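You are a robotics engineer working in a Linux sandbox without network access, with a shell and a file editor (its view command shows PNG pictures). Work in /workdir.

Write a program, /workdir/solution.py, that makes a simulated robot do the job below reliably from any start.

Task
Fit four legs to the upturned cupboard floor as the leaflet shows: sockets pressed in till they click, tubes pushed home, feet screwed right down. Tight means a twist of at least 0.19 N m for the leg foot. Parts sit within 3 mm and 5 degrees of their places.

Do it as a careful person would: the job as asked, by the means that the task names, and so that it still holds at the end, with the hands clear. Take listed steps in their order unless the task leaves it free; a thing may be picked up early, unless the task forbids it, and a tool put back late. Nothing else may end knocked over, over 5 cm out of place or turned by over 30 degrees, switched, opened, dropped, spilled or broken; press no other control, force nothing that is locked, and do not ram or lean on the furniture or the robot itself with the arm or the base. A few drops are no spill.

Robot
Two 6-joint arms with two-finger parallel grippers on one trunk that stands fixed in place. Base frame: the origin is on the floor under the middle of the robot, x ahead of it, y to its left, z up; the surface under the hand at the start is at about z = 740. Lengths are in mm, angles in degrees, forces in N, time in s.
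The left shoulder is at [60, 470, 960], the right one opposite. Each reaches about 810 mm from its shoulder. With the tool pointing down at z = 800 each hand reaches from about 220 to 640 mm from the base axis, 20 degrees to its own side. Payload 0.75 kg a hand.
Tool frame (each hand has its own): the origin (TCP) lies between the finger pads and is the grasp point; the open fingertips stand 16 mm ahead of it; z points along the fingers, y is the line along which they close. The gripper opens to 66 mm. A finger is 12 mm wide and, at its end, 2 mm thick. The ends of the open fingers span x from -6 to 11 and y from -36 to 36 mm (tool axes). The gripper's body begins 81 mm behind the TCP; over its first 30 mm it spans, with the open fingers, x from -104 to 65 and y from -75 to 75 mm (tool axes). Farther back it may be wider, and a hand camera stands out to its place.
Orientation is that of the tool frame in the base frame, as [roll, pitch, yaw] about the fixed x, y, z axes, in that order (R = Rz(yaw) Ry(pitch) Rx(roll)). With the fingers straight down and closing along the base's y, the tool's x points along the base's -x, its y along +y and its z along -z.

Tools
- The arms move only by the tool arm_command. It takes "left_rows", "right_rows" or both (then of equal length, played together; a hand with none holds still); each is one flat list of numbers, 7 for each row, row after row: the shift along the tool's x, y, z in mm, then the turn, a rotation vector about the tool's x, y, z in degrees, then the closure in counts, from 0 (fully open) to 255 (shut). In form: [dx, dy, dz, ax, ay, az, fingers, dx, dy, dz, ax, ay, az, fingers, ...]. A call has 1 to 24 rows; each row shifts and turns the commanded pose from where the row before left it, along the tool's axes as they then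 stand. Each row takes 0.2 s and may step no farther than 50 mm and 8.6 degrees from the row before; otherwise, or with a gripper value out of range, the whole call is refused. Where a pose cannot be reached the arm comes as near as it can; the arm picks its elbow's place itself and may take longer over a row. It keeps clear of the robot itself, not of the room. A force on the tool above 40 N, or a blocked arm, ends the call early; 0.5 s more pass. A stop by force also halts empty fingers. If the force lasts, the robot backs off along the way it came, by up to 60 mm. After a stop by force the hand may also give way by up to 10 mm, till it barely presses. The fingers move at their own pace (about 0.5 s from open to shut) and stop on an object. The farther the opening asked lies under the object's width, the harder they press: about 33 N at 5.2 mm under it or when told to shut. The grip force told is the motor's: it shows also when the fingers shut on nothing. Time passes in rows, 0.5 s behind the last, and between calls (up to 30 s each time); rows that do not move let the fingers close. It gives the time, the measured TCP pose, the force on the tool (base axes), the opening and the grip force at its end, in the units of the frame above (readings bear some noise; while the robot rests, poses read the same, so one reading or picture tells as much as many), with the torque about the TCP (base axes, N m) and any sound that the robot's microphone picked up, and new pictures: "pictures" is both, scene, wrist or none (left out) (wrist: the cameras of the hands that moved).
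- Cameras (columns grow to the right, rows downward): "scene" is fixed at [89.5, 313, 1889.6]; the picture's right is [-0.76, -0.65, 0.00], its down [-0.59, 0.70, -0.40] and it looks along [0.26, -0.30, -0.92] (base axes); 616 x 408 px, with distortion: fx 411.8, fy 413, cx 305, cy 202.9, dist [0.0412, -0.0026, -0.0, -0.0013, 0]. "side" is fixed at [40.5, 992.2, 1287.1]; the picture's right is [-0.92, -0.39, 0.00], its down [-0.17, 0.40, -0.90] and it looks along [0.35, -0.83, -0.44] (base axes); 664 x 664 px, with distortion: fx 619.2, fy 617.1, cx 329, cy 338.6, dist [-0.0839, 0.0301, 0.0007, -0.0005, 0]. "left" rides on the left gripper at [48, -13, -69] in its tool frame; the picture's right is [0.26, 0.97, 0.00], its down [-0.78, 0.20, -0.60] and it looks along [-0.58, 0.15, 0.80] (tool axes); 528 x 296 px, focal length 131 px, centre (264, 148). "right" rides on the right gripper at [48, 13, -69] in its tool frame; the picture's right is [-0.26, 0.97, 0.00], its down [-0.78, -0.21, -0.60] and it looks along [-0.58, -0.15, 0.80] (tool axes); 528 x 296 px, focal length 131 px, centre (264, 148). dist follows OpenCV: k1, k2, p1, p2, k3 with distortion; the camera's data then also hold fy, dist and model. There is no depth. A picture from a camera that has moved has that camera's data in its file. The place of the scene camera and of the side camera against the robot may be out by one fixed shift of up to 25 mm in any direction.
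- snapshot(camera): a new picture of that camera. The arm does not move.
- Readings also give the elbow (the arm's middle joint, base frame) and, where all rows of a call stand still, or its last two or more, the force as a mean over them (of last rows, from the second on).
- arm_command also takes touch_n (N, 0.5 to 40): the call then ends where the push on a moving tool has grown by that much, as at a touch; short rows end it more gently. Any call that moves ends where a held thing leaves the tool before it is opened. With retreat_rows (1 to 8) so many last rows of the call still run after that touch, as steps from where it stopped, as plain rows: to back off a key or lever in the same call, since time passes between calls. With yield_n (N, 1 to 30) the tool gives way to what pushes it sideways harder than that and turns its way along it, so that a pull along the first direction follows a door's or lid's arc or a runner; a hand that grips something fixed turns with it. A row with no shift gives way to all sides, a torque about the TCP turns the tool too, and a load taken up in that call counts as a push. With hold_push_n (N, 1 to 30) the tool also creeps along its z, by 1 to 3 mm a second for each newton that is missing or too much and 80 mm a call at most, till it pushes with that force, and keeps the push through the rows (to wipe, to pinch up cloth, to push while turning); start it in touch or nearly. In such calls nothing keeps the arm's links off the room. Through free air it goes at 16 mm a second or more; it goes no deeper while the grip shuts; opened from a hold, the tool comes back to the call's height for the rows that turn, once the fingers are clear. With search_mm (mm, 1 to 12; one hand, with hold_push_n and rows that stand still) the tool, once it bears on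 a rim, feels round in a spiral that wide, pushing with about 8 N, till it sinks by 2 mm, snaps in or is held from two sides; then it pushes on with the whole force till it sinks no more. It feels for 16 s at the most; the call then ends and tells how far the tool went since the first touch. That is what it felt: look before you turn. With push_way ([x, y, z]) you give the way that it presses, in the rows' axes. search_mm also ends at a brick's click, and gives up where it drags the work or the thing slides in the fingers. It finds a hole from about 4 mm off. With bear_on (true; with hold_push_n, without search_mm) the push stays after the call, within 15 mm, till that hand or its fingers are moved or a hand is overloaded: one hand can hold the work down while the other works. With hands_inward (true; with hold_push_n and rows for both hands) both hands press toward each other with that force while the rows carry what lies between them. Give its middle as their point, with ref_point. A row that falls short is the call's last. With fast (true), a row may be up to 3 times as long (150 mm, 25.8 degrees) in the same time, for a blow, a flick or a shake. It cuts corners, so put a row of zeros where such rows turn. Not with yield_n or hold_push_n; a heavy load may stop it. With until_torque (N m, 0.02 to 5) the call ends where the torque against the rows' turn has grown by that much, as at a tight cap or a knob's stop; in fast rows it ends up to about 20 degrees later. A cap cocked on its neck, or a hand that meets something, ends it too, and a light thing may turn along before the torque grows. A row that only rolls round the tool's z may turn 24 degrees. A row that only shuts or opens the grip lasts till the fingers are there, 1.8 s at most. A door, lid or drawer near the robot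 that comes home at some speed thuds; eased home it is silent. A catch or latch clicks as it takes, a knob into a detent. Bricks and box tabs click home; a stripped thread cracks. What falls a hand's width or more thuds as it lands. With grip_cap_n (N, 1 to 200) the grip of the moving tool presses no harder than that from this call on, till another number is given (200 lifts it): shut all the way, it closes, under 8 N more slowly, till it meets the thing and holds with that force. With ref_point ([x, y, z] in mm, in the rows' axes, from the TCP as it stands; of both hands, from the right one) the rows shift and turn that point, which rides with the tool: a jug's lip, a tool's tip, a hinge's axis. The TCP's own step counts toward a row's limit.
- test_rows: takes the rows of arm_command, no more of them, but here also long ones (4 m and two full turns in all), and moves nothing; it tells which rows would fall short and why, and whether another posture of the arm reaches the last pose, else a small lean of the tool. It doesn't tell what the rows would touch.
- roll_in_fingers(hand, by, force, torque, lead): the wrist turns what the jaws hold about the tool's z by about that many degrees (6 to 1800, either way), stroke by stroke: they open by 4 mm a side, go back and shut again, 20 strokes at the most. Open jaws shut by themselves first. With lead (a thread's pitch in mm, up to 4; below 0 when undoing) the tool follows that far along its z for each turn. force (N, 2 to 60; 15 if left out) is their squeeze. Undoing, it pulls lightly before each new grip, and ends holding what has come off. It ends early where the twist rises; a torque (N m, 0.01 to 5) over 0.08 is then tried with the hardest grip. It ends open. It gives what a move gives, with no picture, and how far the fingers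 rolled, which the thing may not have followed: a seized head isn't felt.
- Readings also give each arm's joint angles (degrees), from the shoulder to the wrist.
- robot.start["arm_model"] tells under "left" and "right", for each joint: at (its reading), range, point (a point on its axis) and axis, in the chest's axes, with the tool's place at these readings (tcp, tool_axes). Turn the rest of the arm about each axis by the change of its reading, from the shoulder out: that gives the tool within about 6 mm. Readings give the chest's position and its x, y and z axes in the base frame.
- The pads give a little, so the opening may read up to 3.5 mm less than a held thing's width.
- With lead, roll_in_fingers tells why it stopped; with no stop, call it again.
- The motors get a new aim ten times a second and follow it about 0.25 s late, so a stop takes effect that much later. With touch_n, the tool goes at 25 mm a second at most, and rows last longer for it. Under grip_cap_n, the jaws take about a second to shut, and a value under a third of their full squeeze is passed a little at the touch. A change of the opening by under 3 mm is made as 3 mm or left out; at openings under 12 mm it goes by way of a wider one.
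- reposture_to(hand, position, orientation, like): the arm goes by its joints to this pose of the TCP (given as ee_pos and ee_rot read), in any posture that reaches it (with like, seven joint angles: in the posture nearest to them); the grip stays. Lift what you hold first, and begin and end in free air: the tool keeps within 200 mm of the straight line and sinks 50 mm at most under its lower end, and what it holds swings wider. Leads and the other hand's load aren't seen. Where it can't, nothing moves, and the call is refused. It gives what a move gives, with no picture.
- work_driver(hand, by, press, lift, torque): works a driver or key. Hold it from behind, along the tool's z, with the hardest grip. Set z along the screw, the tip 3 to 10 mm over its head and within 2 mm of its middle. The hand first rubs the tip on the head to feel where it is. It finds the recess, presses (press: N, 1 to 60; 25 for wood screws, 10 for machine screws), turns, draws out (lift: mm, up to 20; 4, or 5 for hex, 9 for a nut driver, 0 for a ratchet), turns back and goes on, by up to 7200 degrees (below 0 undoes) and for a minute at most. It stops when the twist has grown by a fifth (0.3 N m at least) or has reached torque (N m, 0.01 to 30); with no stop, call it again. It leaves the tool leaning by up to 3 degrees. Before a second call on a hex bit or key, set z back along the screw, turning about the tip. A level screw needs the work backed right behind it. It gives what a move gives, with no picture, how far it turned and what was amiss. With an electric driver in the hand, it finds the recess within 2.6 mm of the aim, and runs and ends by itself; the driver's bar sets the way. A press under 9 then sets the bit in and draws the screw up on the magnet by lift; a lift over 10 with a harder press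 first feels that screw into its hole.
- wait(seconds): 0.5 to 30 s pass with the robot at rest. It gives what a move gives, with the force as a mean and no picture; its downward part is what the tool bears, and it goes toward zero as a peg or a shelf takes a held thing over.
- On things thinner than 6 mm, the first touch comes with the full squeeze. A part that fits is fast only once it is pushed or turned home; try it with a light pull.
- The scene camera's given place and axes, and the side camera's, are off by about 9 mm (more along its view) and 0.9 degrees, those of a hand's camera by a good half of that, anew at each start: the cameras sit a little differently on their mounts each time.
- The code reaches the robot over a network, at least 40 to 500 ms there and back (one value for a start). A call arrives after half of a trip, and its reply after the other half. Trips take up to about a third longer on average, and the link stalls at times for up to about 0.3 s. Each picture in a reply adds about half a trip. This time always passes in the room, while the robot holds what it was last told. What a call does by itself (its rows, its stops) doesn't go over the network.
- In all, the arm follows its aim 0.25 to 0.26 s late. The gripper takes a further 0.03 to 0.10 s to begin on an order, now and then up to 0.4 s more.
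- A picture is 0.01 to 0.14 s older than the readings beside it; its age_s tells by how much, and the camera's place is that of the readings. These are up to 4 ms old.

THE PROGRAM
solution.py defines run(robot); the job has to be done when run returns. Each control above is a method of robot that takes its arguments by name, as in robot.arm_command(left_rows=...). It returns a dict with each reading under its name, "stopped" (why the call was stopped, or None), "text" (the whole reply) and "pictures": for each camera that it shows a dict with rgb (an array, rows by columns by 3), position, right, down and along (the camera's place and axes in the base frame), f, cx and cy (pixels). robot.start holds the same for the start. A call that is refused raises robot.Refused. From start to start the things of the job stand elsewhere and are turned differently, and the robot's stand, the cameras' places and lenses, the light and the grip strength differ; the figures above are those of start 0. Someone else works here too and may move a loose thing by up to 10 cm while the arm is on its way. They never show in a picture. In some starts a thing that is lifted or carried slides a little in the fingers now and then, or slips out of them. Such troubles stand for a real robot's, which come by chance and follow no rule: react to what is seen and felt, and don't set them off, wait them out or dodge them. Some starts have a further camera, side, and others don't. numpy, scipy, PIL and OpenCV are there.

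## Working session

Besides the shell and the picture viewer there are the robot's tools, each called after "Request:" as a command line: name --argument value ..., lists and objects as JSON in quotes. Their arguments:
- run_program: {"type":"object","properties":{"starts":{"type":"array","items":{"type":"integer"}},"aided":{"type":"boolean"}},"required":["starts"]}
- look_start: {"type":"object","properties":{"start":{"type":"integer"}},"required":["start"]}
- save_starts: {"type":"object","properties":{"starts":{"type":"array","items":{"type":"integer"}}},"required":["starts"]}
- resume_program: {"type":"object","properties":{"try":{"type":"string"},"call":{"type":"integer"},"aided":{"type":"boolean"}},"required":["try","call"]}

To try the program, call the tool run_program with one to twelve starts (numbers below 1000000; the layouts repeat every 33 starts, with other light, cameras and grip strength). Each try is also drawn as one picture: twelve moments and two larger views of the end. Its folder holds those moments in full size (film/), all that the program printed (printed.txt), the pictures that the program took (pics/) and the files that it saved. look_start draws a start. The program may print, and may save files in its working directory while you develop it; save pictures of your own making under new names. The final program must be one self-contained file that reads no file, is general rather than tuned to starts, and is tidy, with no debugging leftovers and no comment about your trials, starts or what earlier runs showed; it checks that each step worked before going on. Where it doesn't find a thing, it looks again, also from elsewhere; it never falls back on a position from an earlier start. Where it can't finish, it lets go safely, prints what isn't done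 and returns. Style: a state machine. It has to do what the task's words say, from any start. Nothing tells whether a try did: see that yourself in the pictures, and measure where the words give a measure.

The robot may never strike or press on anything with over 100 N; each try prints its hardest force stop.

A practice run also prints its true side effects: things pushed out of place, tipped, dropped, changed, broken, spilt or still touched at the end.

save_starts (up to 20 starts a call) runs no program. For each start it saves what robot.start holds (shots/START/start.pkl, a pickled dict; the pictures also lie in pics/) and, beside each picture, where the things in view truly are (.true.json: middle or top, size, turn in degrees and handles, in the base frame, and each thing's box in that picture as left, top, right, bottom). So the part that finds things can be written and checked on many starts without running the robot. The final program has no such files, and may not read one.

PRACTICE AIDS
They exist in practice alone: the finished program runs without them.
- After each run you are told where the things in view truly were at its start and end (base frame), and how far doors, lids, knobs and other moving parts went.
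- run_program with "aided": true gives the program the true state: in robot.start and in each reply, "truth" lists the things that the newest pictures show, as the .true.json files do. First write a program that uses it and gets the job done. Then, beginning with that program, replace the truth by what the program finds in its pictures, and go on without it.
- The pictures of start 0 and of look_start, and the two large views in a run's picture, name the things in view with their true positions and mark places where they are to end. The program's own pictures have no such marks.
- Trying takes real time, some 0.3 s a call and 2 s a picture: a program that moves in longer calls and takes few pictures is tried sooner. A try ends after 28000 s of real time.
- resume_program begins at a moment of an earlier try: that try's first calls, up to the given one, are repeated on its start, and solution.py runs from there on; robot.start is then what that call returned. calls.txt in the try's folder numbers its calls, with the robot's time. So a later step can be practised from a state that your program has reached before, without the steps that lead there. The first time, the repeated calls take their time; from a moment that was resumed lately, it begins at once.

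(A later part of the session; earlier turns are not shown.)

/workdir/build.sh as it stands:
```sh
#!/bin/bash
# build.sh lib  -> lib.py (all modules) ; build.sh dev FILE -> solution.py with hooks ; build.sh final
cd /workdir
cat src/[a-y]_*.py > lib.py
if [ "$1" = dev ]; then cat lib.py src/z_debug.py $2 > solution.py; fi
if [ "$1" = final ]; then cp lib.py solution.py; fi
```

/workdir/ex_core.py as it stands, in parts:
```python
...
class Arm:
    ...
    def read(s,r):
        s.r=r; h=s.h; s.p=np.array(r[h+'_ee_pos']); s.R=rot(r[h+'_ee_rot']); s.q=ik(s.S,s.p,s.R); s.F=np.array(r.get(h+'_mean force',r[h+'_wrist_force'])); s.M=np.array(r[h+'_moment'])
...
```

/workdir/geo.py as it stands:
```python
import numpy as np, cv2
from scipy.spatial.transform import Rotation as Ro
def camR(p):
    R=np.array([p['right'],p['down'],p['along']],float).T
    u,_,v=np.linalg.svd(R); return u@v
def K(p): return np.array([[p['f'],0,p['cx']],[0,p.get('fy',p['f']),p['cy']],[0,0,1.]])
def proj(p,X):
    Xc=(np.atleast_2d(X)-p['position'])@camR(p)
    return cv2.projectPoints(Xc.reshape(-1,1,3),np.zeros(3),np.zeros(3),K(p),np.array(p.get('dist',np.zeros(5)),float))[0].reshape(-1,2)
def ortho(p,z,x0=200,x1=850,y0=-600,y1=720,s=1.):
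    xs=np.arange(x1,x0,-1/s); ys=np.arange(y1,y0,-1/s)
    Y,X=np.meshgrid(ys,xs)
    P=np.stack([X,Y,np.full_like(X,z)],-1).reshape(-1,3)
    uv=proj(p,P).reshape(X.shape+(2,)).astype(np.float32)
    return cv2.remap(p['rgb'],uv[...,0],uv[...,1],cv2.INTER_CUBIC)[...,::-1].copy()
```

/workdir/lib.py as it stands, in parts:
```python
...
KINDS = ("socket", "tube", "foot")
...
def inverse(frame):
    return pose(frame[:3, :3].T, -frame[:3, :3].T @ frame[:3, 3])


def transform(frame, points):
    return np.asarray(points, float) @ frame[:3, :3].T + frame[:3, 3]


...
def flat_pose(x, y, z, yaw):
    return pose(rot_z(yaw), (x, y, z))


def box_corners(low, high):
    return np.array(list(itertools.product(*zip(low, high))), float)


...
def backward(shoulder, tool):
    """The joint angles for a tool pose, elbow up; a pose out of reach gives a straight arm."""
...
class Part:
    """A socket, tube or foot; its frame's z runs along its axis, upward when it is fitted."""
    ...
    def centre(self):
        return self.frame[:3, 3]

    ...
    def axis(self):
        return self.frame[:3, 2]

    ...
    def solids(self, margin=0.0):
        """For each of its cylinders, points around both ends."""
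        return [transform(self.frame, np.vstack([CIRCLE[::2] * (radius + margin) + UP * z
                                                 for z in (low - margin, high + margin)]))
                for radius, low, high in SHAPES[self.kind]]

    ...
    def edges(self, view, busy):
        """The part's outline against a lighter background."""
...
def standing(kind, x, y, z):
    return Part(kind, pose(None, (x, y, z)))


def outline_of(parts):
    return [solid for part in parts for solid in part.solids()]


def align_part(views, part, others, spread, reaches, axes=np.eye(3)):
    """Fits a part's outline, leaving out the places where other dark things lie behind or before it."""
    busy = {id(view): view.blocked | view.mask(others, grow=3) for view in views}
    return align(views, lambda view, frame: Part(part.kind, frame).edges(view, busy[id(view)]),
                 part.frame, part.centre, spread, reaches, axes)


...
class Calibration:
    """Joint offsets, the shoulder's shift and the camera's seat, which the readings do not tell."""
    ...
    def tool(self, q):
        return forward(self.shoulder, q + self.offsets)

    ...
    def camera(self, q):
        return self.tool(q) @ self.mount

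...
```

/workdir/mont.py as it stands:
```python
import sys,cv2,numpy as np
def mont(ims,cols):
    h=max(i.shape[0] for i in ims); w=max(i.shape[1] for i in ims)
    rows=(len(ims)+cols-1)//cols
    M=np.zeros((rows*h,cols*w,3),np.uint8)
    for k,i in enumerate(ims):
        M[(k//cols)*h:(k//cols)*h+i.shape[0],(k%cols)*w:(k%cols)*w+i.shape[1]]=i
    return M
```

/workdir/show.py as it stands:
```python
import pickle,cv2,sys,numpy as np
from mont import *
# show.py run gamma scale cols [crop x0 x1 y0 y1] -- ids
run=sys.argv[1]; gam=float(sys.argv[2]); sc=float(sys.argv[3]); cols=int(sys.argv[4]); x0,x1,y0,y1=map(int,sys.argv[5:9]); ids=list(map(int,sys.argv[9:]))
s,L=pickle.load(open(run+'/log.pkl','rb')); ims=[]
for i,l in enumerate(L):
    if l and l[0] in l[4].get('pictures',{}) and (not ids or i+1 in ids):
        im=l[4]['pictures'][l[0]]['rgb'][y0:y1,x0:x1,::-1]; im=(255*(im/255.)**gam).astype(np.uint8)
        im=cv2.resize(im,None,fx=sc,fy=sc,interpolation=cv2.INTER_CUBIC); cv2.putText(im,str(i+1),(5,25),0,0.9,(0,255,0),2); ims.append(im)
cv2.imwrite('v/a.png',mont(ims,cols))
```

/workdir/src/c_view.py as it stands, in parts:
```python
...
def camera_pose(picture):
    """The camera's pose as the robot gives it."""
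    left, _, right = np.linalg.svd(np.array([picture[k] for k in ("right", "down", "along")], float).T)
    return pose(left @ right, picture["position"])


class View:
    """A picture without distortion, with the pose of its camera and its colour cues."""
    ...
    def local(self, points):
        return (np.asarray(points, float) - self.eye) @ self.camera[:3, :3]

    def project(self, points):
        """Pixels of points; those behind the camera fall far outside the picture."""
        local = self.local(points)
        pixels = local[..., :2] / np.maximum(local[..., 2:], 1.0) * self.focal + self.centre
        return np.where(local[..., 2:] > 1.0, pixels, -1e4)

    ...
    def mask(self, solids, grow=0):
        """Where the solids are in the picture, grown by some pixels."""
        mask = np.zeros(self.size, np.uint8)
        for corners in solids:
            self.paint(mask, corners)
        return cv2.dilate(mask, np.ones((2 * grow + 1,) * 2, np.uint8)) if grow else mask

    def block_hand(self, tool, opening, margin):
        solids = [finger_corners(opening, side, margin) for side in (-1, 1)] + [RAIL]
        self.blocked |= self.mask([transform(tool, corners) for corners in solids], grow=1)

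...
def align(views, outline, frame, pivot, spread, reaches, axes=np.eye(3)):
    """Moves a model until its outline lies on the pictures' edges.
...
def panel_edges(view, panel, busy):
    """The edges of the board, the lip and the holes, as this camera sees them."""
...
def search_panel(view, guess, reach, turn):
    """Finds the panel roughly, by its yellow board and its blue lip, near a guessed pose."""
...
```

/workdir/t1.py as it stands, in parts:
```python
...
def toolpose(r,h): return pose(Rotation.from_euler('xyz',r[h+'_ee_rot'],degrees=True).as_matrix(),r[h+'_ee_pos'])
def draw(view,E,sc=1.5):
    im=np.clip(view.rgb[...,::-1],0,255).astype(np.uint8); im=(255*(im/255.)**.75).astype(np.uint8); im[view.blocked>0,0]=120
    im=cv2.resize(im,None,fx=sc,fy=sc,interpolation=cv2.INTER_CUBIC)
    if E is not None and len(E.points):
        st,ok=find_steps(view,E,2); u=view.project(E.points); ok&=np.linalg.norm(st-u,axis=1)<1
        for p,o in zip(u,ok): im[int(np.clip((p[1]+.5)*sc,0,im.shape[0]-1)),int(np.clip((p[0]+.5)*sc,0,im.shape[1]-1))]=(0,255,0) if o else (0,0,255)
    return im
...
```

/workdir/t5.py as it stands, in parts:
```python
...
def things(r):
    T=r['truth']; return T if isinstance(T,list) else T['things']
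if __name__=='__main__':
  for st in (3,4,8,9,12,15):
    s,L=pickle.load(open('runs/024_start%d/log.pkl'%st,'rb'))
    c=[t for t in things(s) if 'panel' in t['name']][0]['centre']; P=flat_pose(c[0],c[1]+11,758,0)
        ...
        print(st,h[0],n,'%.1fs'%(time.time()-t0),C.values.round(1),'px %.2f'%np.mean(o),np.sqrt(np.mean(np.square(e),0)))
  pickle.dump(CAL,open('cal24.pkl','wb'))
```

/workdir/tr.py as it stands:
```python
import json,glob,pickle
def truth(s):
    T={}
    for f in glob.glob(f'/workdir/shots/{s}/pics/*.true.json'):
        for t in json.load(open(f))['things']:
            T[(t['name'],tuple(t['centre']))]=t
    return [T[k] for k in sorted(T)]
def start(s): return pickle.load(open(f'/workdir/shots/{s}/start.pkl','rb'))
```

View /workdir/v/a.png

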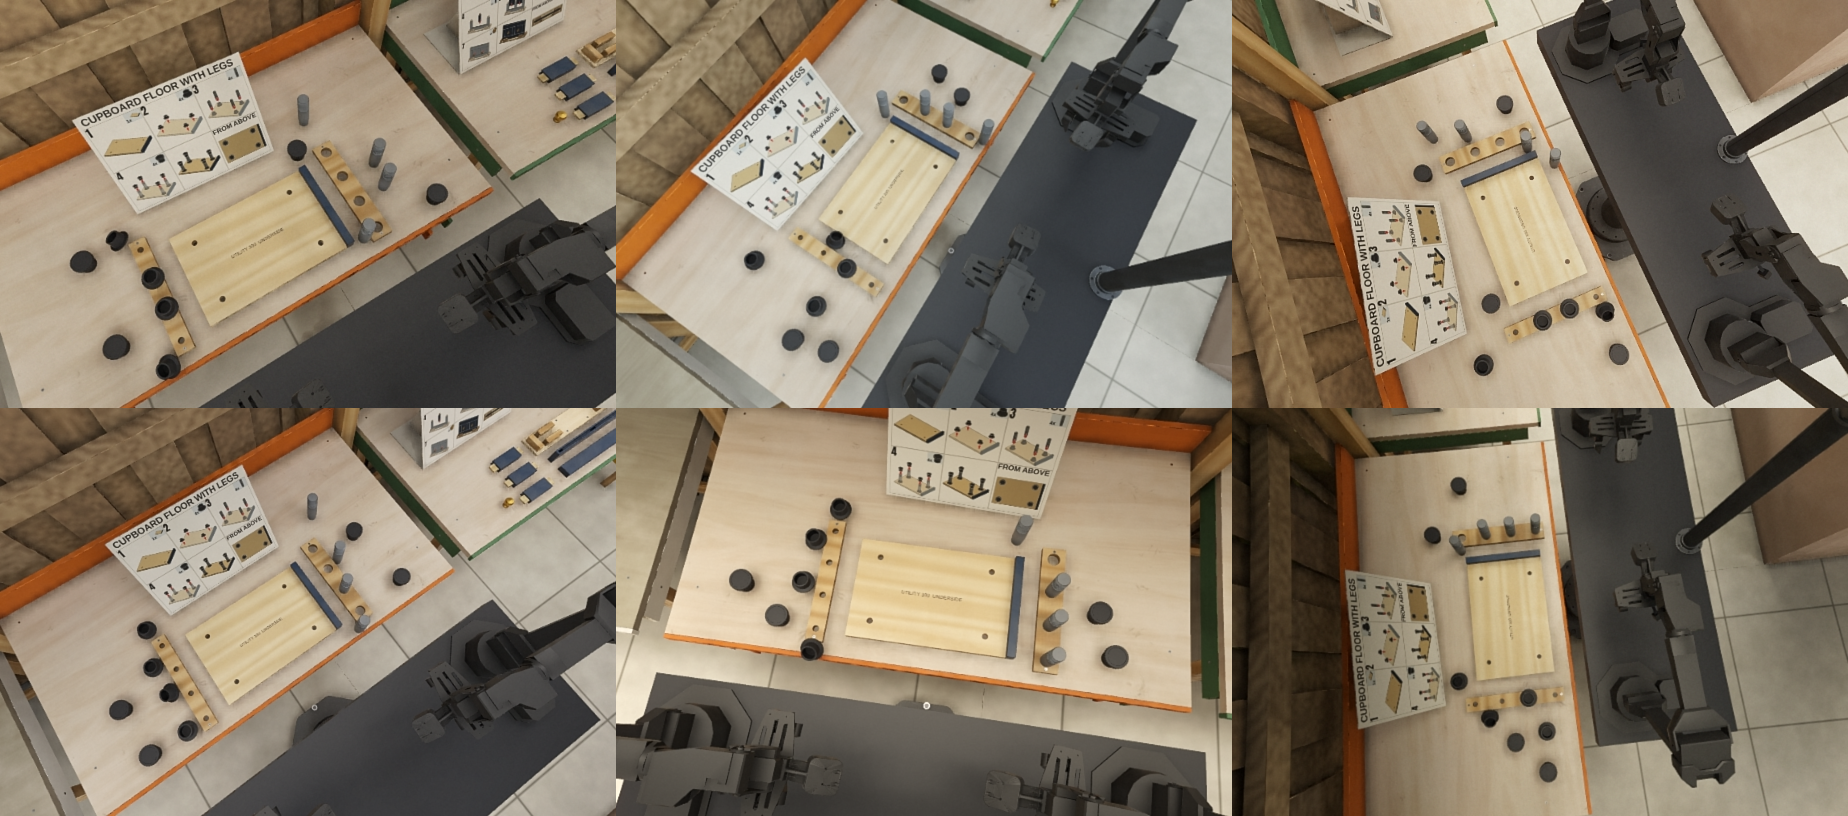

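```bash
cd /workdir; python3 show.py runs/008_start0 0.55 2.2 3 130 400 0 210 5 14 32 41 48; cp v/a.png v/b.png; python3 show.py runs/003_start0 0.55 2.2 3 130 400 0 210 47 50 71 74; cat leaf.py | head -40; python3 -c "
from tr import *
for t in truth(0): print(t['name'],t['size'],t['foot_top_z'])" | sort -u
```

```text
import pickle,cv2,numpy as np
from geo import *
from tr import *
from mont import *
ims=[]
for s in range(33):
    T=[t for t in truth(s) if t['name']=='leaflet']
    if not T: continue
    t=T[0]; st=start(s)
    for cam in ['scene','side']:
        p=st['pictures'][cam]
        a=np.radians(t['yaw']); u=np.array([np.cos(a),np.sin(a),0]); n=np.array([-u[1],u[0],0]); n*=np.sign(n[0])
        c=np.array(t['centre']); v=(n*193+np.array([0,0,265.])); v/=np.linalg.norm(v)
        U,V=np.meshgrid(np.arange(-240,240,.5),np.arange(190,-190,-.5))
        P=c+U[...,None]*u+V[...,None]*v
        uv=proj(p,P.reshape(-1,3)).reshape(U.shape+(2,)).astype(np.float32)
        im=cv2.remap(p['rgb'],uv[...,0],uv[...,1],cv2.INTER_CUBIC)[...,::-1].copy()
        area=cv2.contourArea(np.array([uv[0,0],uv[0,-1],uv[-1,-1],uv[-1,0]]))
        ims.append((area,s,cam,im))
ims.sort(key=lambda x:-x[0]); print([(int(a),s,c) for a,s,c,_ in ims[:10]])
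cv2.imwrite('v/a.png',mont([i[3] for i in ims[:2]],2))
cupboard floor panel [422.0, 260.0, 36.0] [740.0, 776.0]
leg foot [56.0, 56.0, 41.0] [740.0, 781.0]
leg socket [58.0, 58.0, 41.0] [740.0, 781.0]
leg socket [58.0, 58.0, 41.0] [743.0, 784.0]
leg tube [34.0, 34.0, 120.0] [740.0, 860.0]
```

View /workdir/v/b.png

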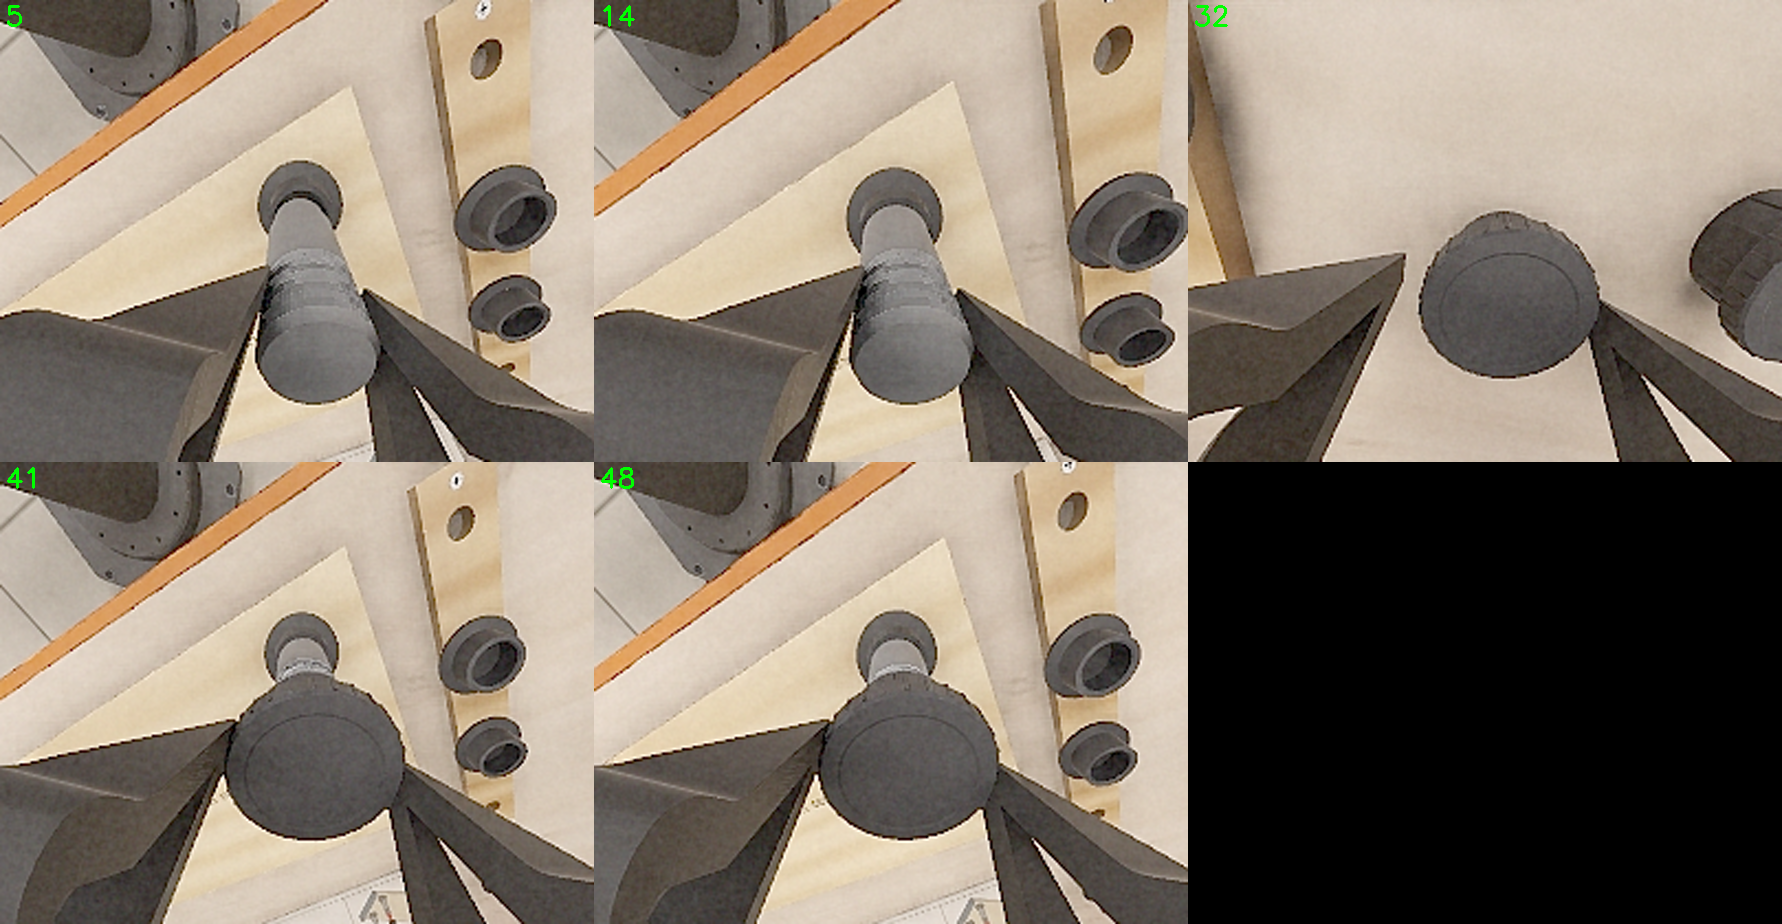

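```bash
cd /workdir; ./build.sh lib; cat > t6.py <<'E'
from t5 import *
CAL=pickle.load(open('cal24.pkl','rb'))
def load(st,tags=('sur','cal')):
    s,L=pickle.load(open('runs/024_start%d/log.pkl'%st,'rb')); V=[]
    for h in ('left','right'):
        S=np.array([60,470 if h=='left' else -470,960.])
        C=Calibration(S,inverse(toolpose(s,h))@camera_pose(s['pictures'][h]),CAL[st,h])
        for l in L:
            if l and l[0]==h and l[1] in tags:
                q=backward(S,toolpose(l[4],h)); v=View(l[4]['pictures'][h],C.camera(q)); v.block_hand(C.tool(q),66,1.5); v.hand=h; v.tag=l[1]; V.append(v)
    parts=[]
    for t in things(s):
        k=t['name'].split()[-1]
        if k in KINDS: p=standing(k,*t['centre']); p.true_tilt=t['tilt']; p.frame[2,3]=np.mean(t['foot_top_z']); parts.append(p)
    c=[t for t in things(s) if 'panel' in t['name']][0]['centre']
    return s,L,V,parts,flat_pose(c[0],c[1]+11,758,0)
def crop(v,p,E,n=40,sc=4):
    im=draw(v,E,sc); u=(v.project(p.centre)*sc).astype(int); im=cv2.copyMakeBorder(im,*[n*sc]*4,0); return im[u[1]:u[1]+2*n*sc,u[0]:u[0]+2*n*sc].copy()
if __name__=='__main__':
    out={k:[] for k in KINDS}
    for st in (3,4,9,12):
        s,L,V,parts,P=load(st)
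        for p in parts:
            if p.true_tilt: continue
            for v in V:
                u=v.project(p.centre); d=np.linalg.norm(p.centre-v.eye); off=np.hypot(*(p.centre-v.eye)[:2])/d
                if 30<u[0]<500 and 30<u[1]<260 and off>.6 and v.local(p.centre)[2]<190 and not (v.mask(p.solids())&v.blocked).any():
                    f=align_part([v],p,outline_of([o for o in parts if o is not p]),[.01,.01,.01,3,3,.1],(3,2,2)); q=Part(p.kind,f.frame)
                    im=crop(v,q,q.edges(v,v.blocked)); cv2.putText(im,'%.1f %.1f %.2f'%(*(q.centre-p.centre)[:2],f.share),(3,15),0,.5,(0,0,255),1); out[p.kind].append((v.mask(p.solids()).sum(),im))
    ims=[]
    for k in KINDS: ims+=[i for _,i in sorted(out[k],key=lambda x:-x[0])[:6]]
    cv2.imwrite('v/a.png',mont(ims,6))
E
python3 t6.py
```

```text
/workdir/t6.py:31: RuntimeWarning: overflow encountered in scalar negative
  for k in KINDS: ims+=[i for _,i in sorted(out[k],key=lambda x:-x[0])[:6]]
```

View /workdir/v/a.png

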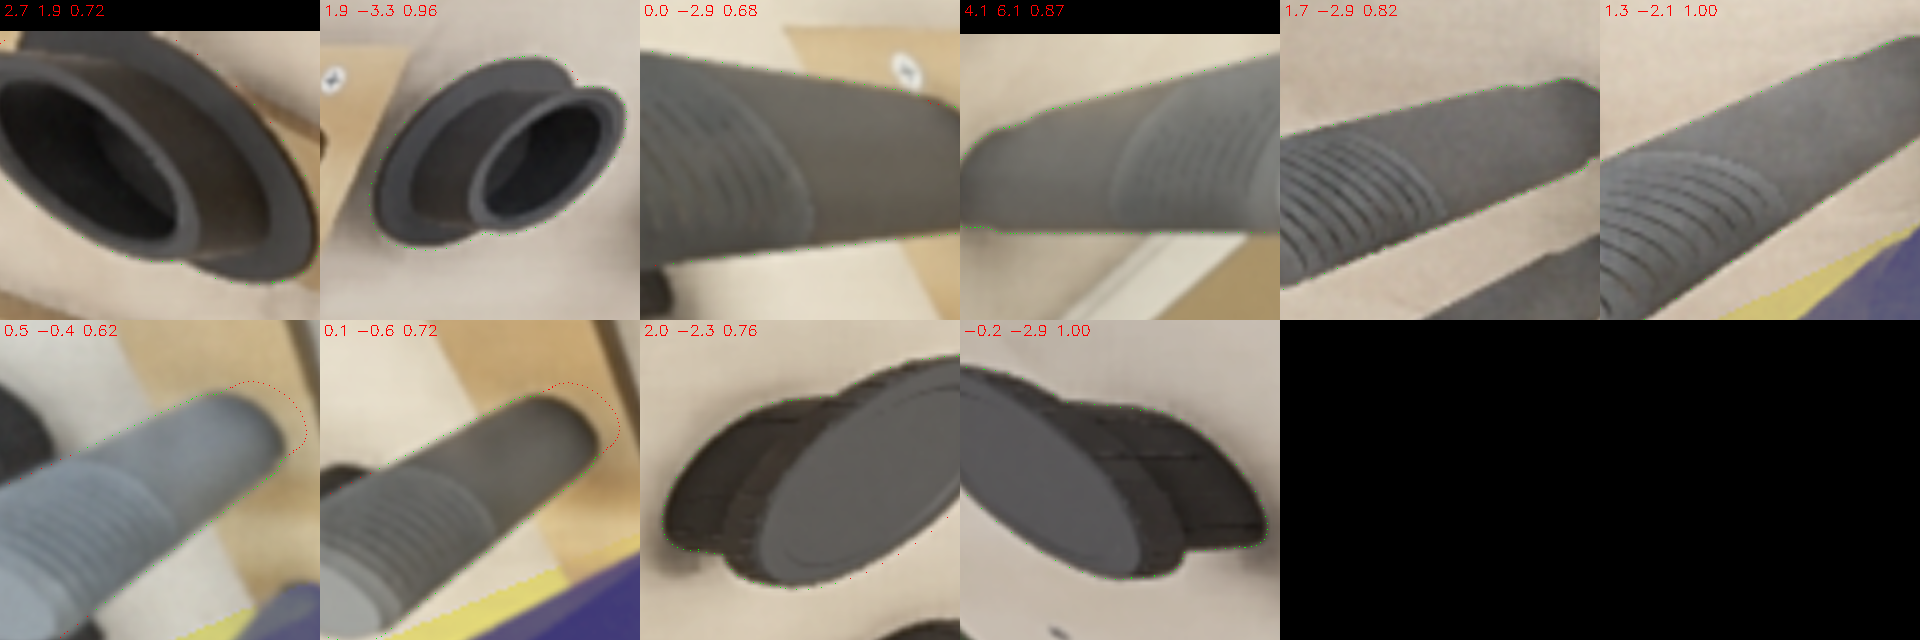

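```bash
cd /workdir; cat > t7.py <<'E'
from t6 import *
def cues(v,P):
    c=P[:3,3]; T=box_corners((c[0]-180,c[1]-650,740),(c[0]+480,c[1]+620,740))
    known=(v.mask([T])>0)&(v.blocked==0)&(v.mask([transform(P,LIP)],grow=2)==0)
    wood=v.mask([transform(P,BOARD),transform(P,box_corners((-155,250,-18),(175,300,-2))),transform(P,box_corners((-155,-330,-18),(175,-270,-2)))],grow=2)>0
    y,x=np.mgrid[:v.size[0],:v.size[1]]; x=(x-v.centre[0])/v.size[1]; y=(y-v.centre[1])/v.size[1]; r=x*x+y*y
    B=np.stack([np.ones_like(x),x,y,r,r*r],-1); red=v.log[...,0]
    b,l=B[known][::7],red[known][::7]; k=l>np.percentile(l,35)
    for _ in range(5):
        co=np.linalg.solve(b[k].T@b[k]+np.diag([0,1,1,.03,.03]),b[k].T@l[k]); k=l-b@co>-.15
    dark=B@co-red; warm=v.log[...,0]-v.log[...,2]
    cool=np.median(warm[known&~wood&(dark<.15)])-warm
    return dark,cool,known
if __name__=='__main__':
    import matplotlib; matplotlib.use('Agg'); import matplotlib.pyplot as plt
    fig,ax=plt.subplots(3,6,figsize=(20,10))
    for j,st in enumerate((3,4,8,9,12,15)):
        s,L,V,parts,P=load(st,('sur',))
        p=[l for l in L if l and l[1]=='scene'][0][4]['pictures']['scene']; v=View(p,camera_pose(p))
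        G=search_panel(v,flat_pose(450,0,758,0),300,30); f=align([v],lambda v,F:panel_edges(v,F,v.blocked),G,G[:3,3],[1,1,5,20,20,15],(4,3,2,2)); v.camera=P@inverse(f.frame)@v.camera
        for i,W in enumerate(([v],V[:4],V[4:])):
            for v in W:
                d,c,k=cues(v,P); e=np.ones((3,3) if i==0 else (7,7),np.uint8)
                bg=k&(v.mask(outline_of(parts),grow=4)==0); tb=k&(cv2.erode(v.mask(outline_of([p for p in parts if p.kind=='tube'])),e)>0); bl=k&(cv2.erode(v.mask(outline_of([p for p in parts if p.kind!='tube' and not p.true_tilt])),e)>0)
                for m,col,n in ((bg,'y',4000),(tb,'b',500),(bl,'k',500)):
                    st_=max(1,m.sum()//n); ax[i,j].plot(d[m][::st_],c[m][::st_],col+'.',ms=1)
            ax[i,j].axis([-.3,2.2,-.6,.8]); ax[i,j].grid()
    plt.tight_layout(); plt.savefig('v/a.png',dpi=90)
E
python3 t7.py
```

```text
Traceback (most recent call last):
  File "/workdir/t7.py", line 15, in <module>
    import matplotlib; matplotlib.use('Agg'); import matplotlib.pyplot as plt
    ^^^^^^^^^^^^^^^^^
ModuleNotFoundError: No module named 'matplotlib'
```

View /workdir/v/a.png

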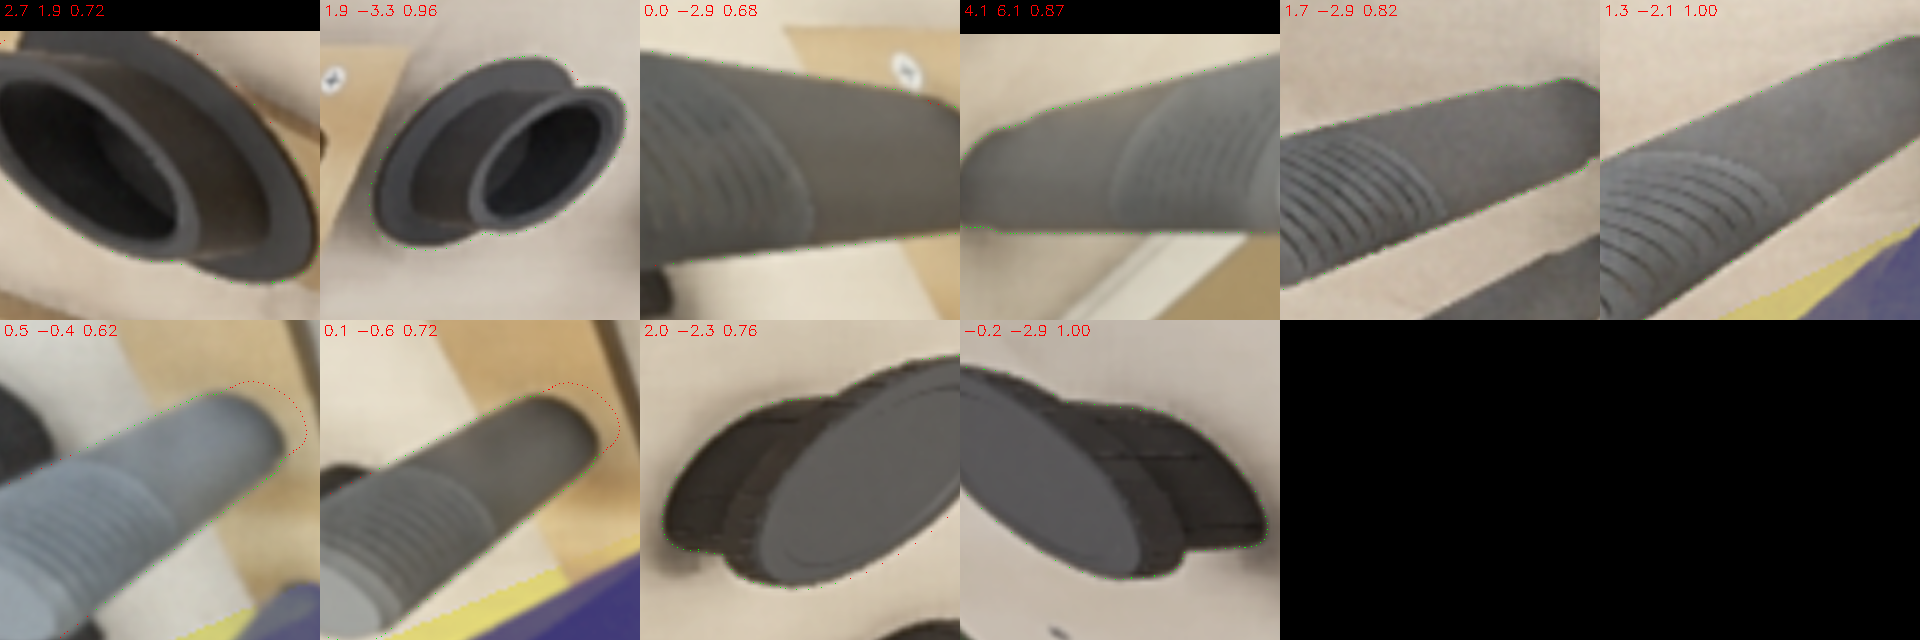

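```bash
cd /workdir; python3 - <<'E'
s=open('t7.py').read()
s=s.replace("    import matplotlib; matplotlib.use('Agg'); import matplotlib.pyplot as plt\n    fig,ax=plt.subplots(3,6,figsize=(20,10))\n","    ax=np.full((3,6,280,250,3),255,np.uint8); ax[:,:,:,30::50]=220; ax[:,:,::40]=220; ax[:,:,160]=150; ax[:,:,:,0]=0\n")
s=s.replace("((bg,'y',4000),(tb,'b',500),(bl,'k',500))","((bg,(0,170,230),4000),(tb,(255,0,0),500),(bl,(0,0,0),500))")
s=s.replace("ax[i,j].plot(d[m][::st_],c[m][::st_],col+'.',ms=1)","ax[i,j][np.clip(160-c[m][::st_]*200,0,279).astype(int),np.clip(30+d[m][::st_]*100,0,249).astype(int)]=col")
s=s.replace("            ax[i,j].axis([-.3,2.2,-.6,.8]); ax[i,j].grid()\n    plt.tight_layout(); plt.savefig('v/a.png',dpi=90)","    cv2.imwrite('v/a.png',mont(list(ax.reshape(-1,280,250,3)),6))")
open('t7.py','w').write(s)
E
python3 t7.py
```

```text
(no output)
```

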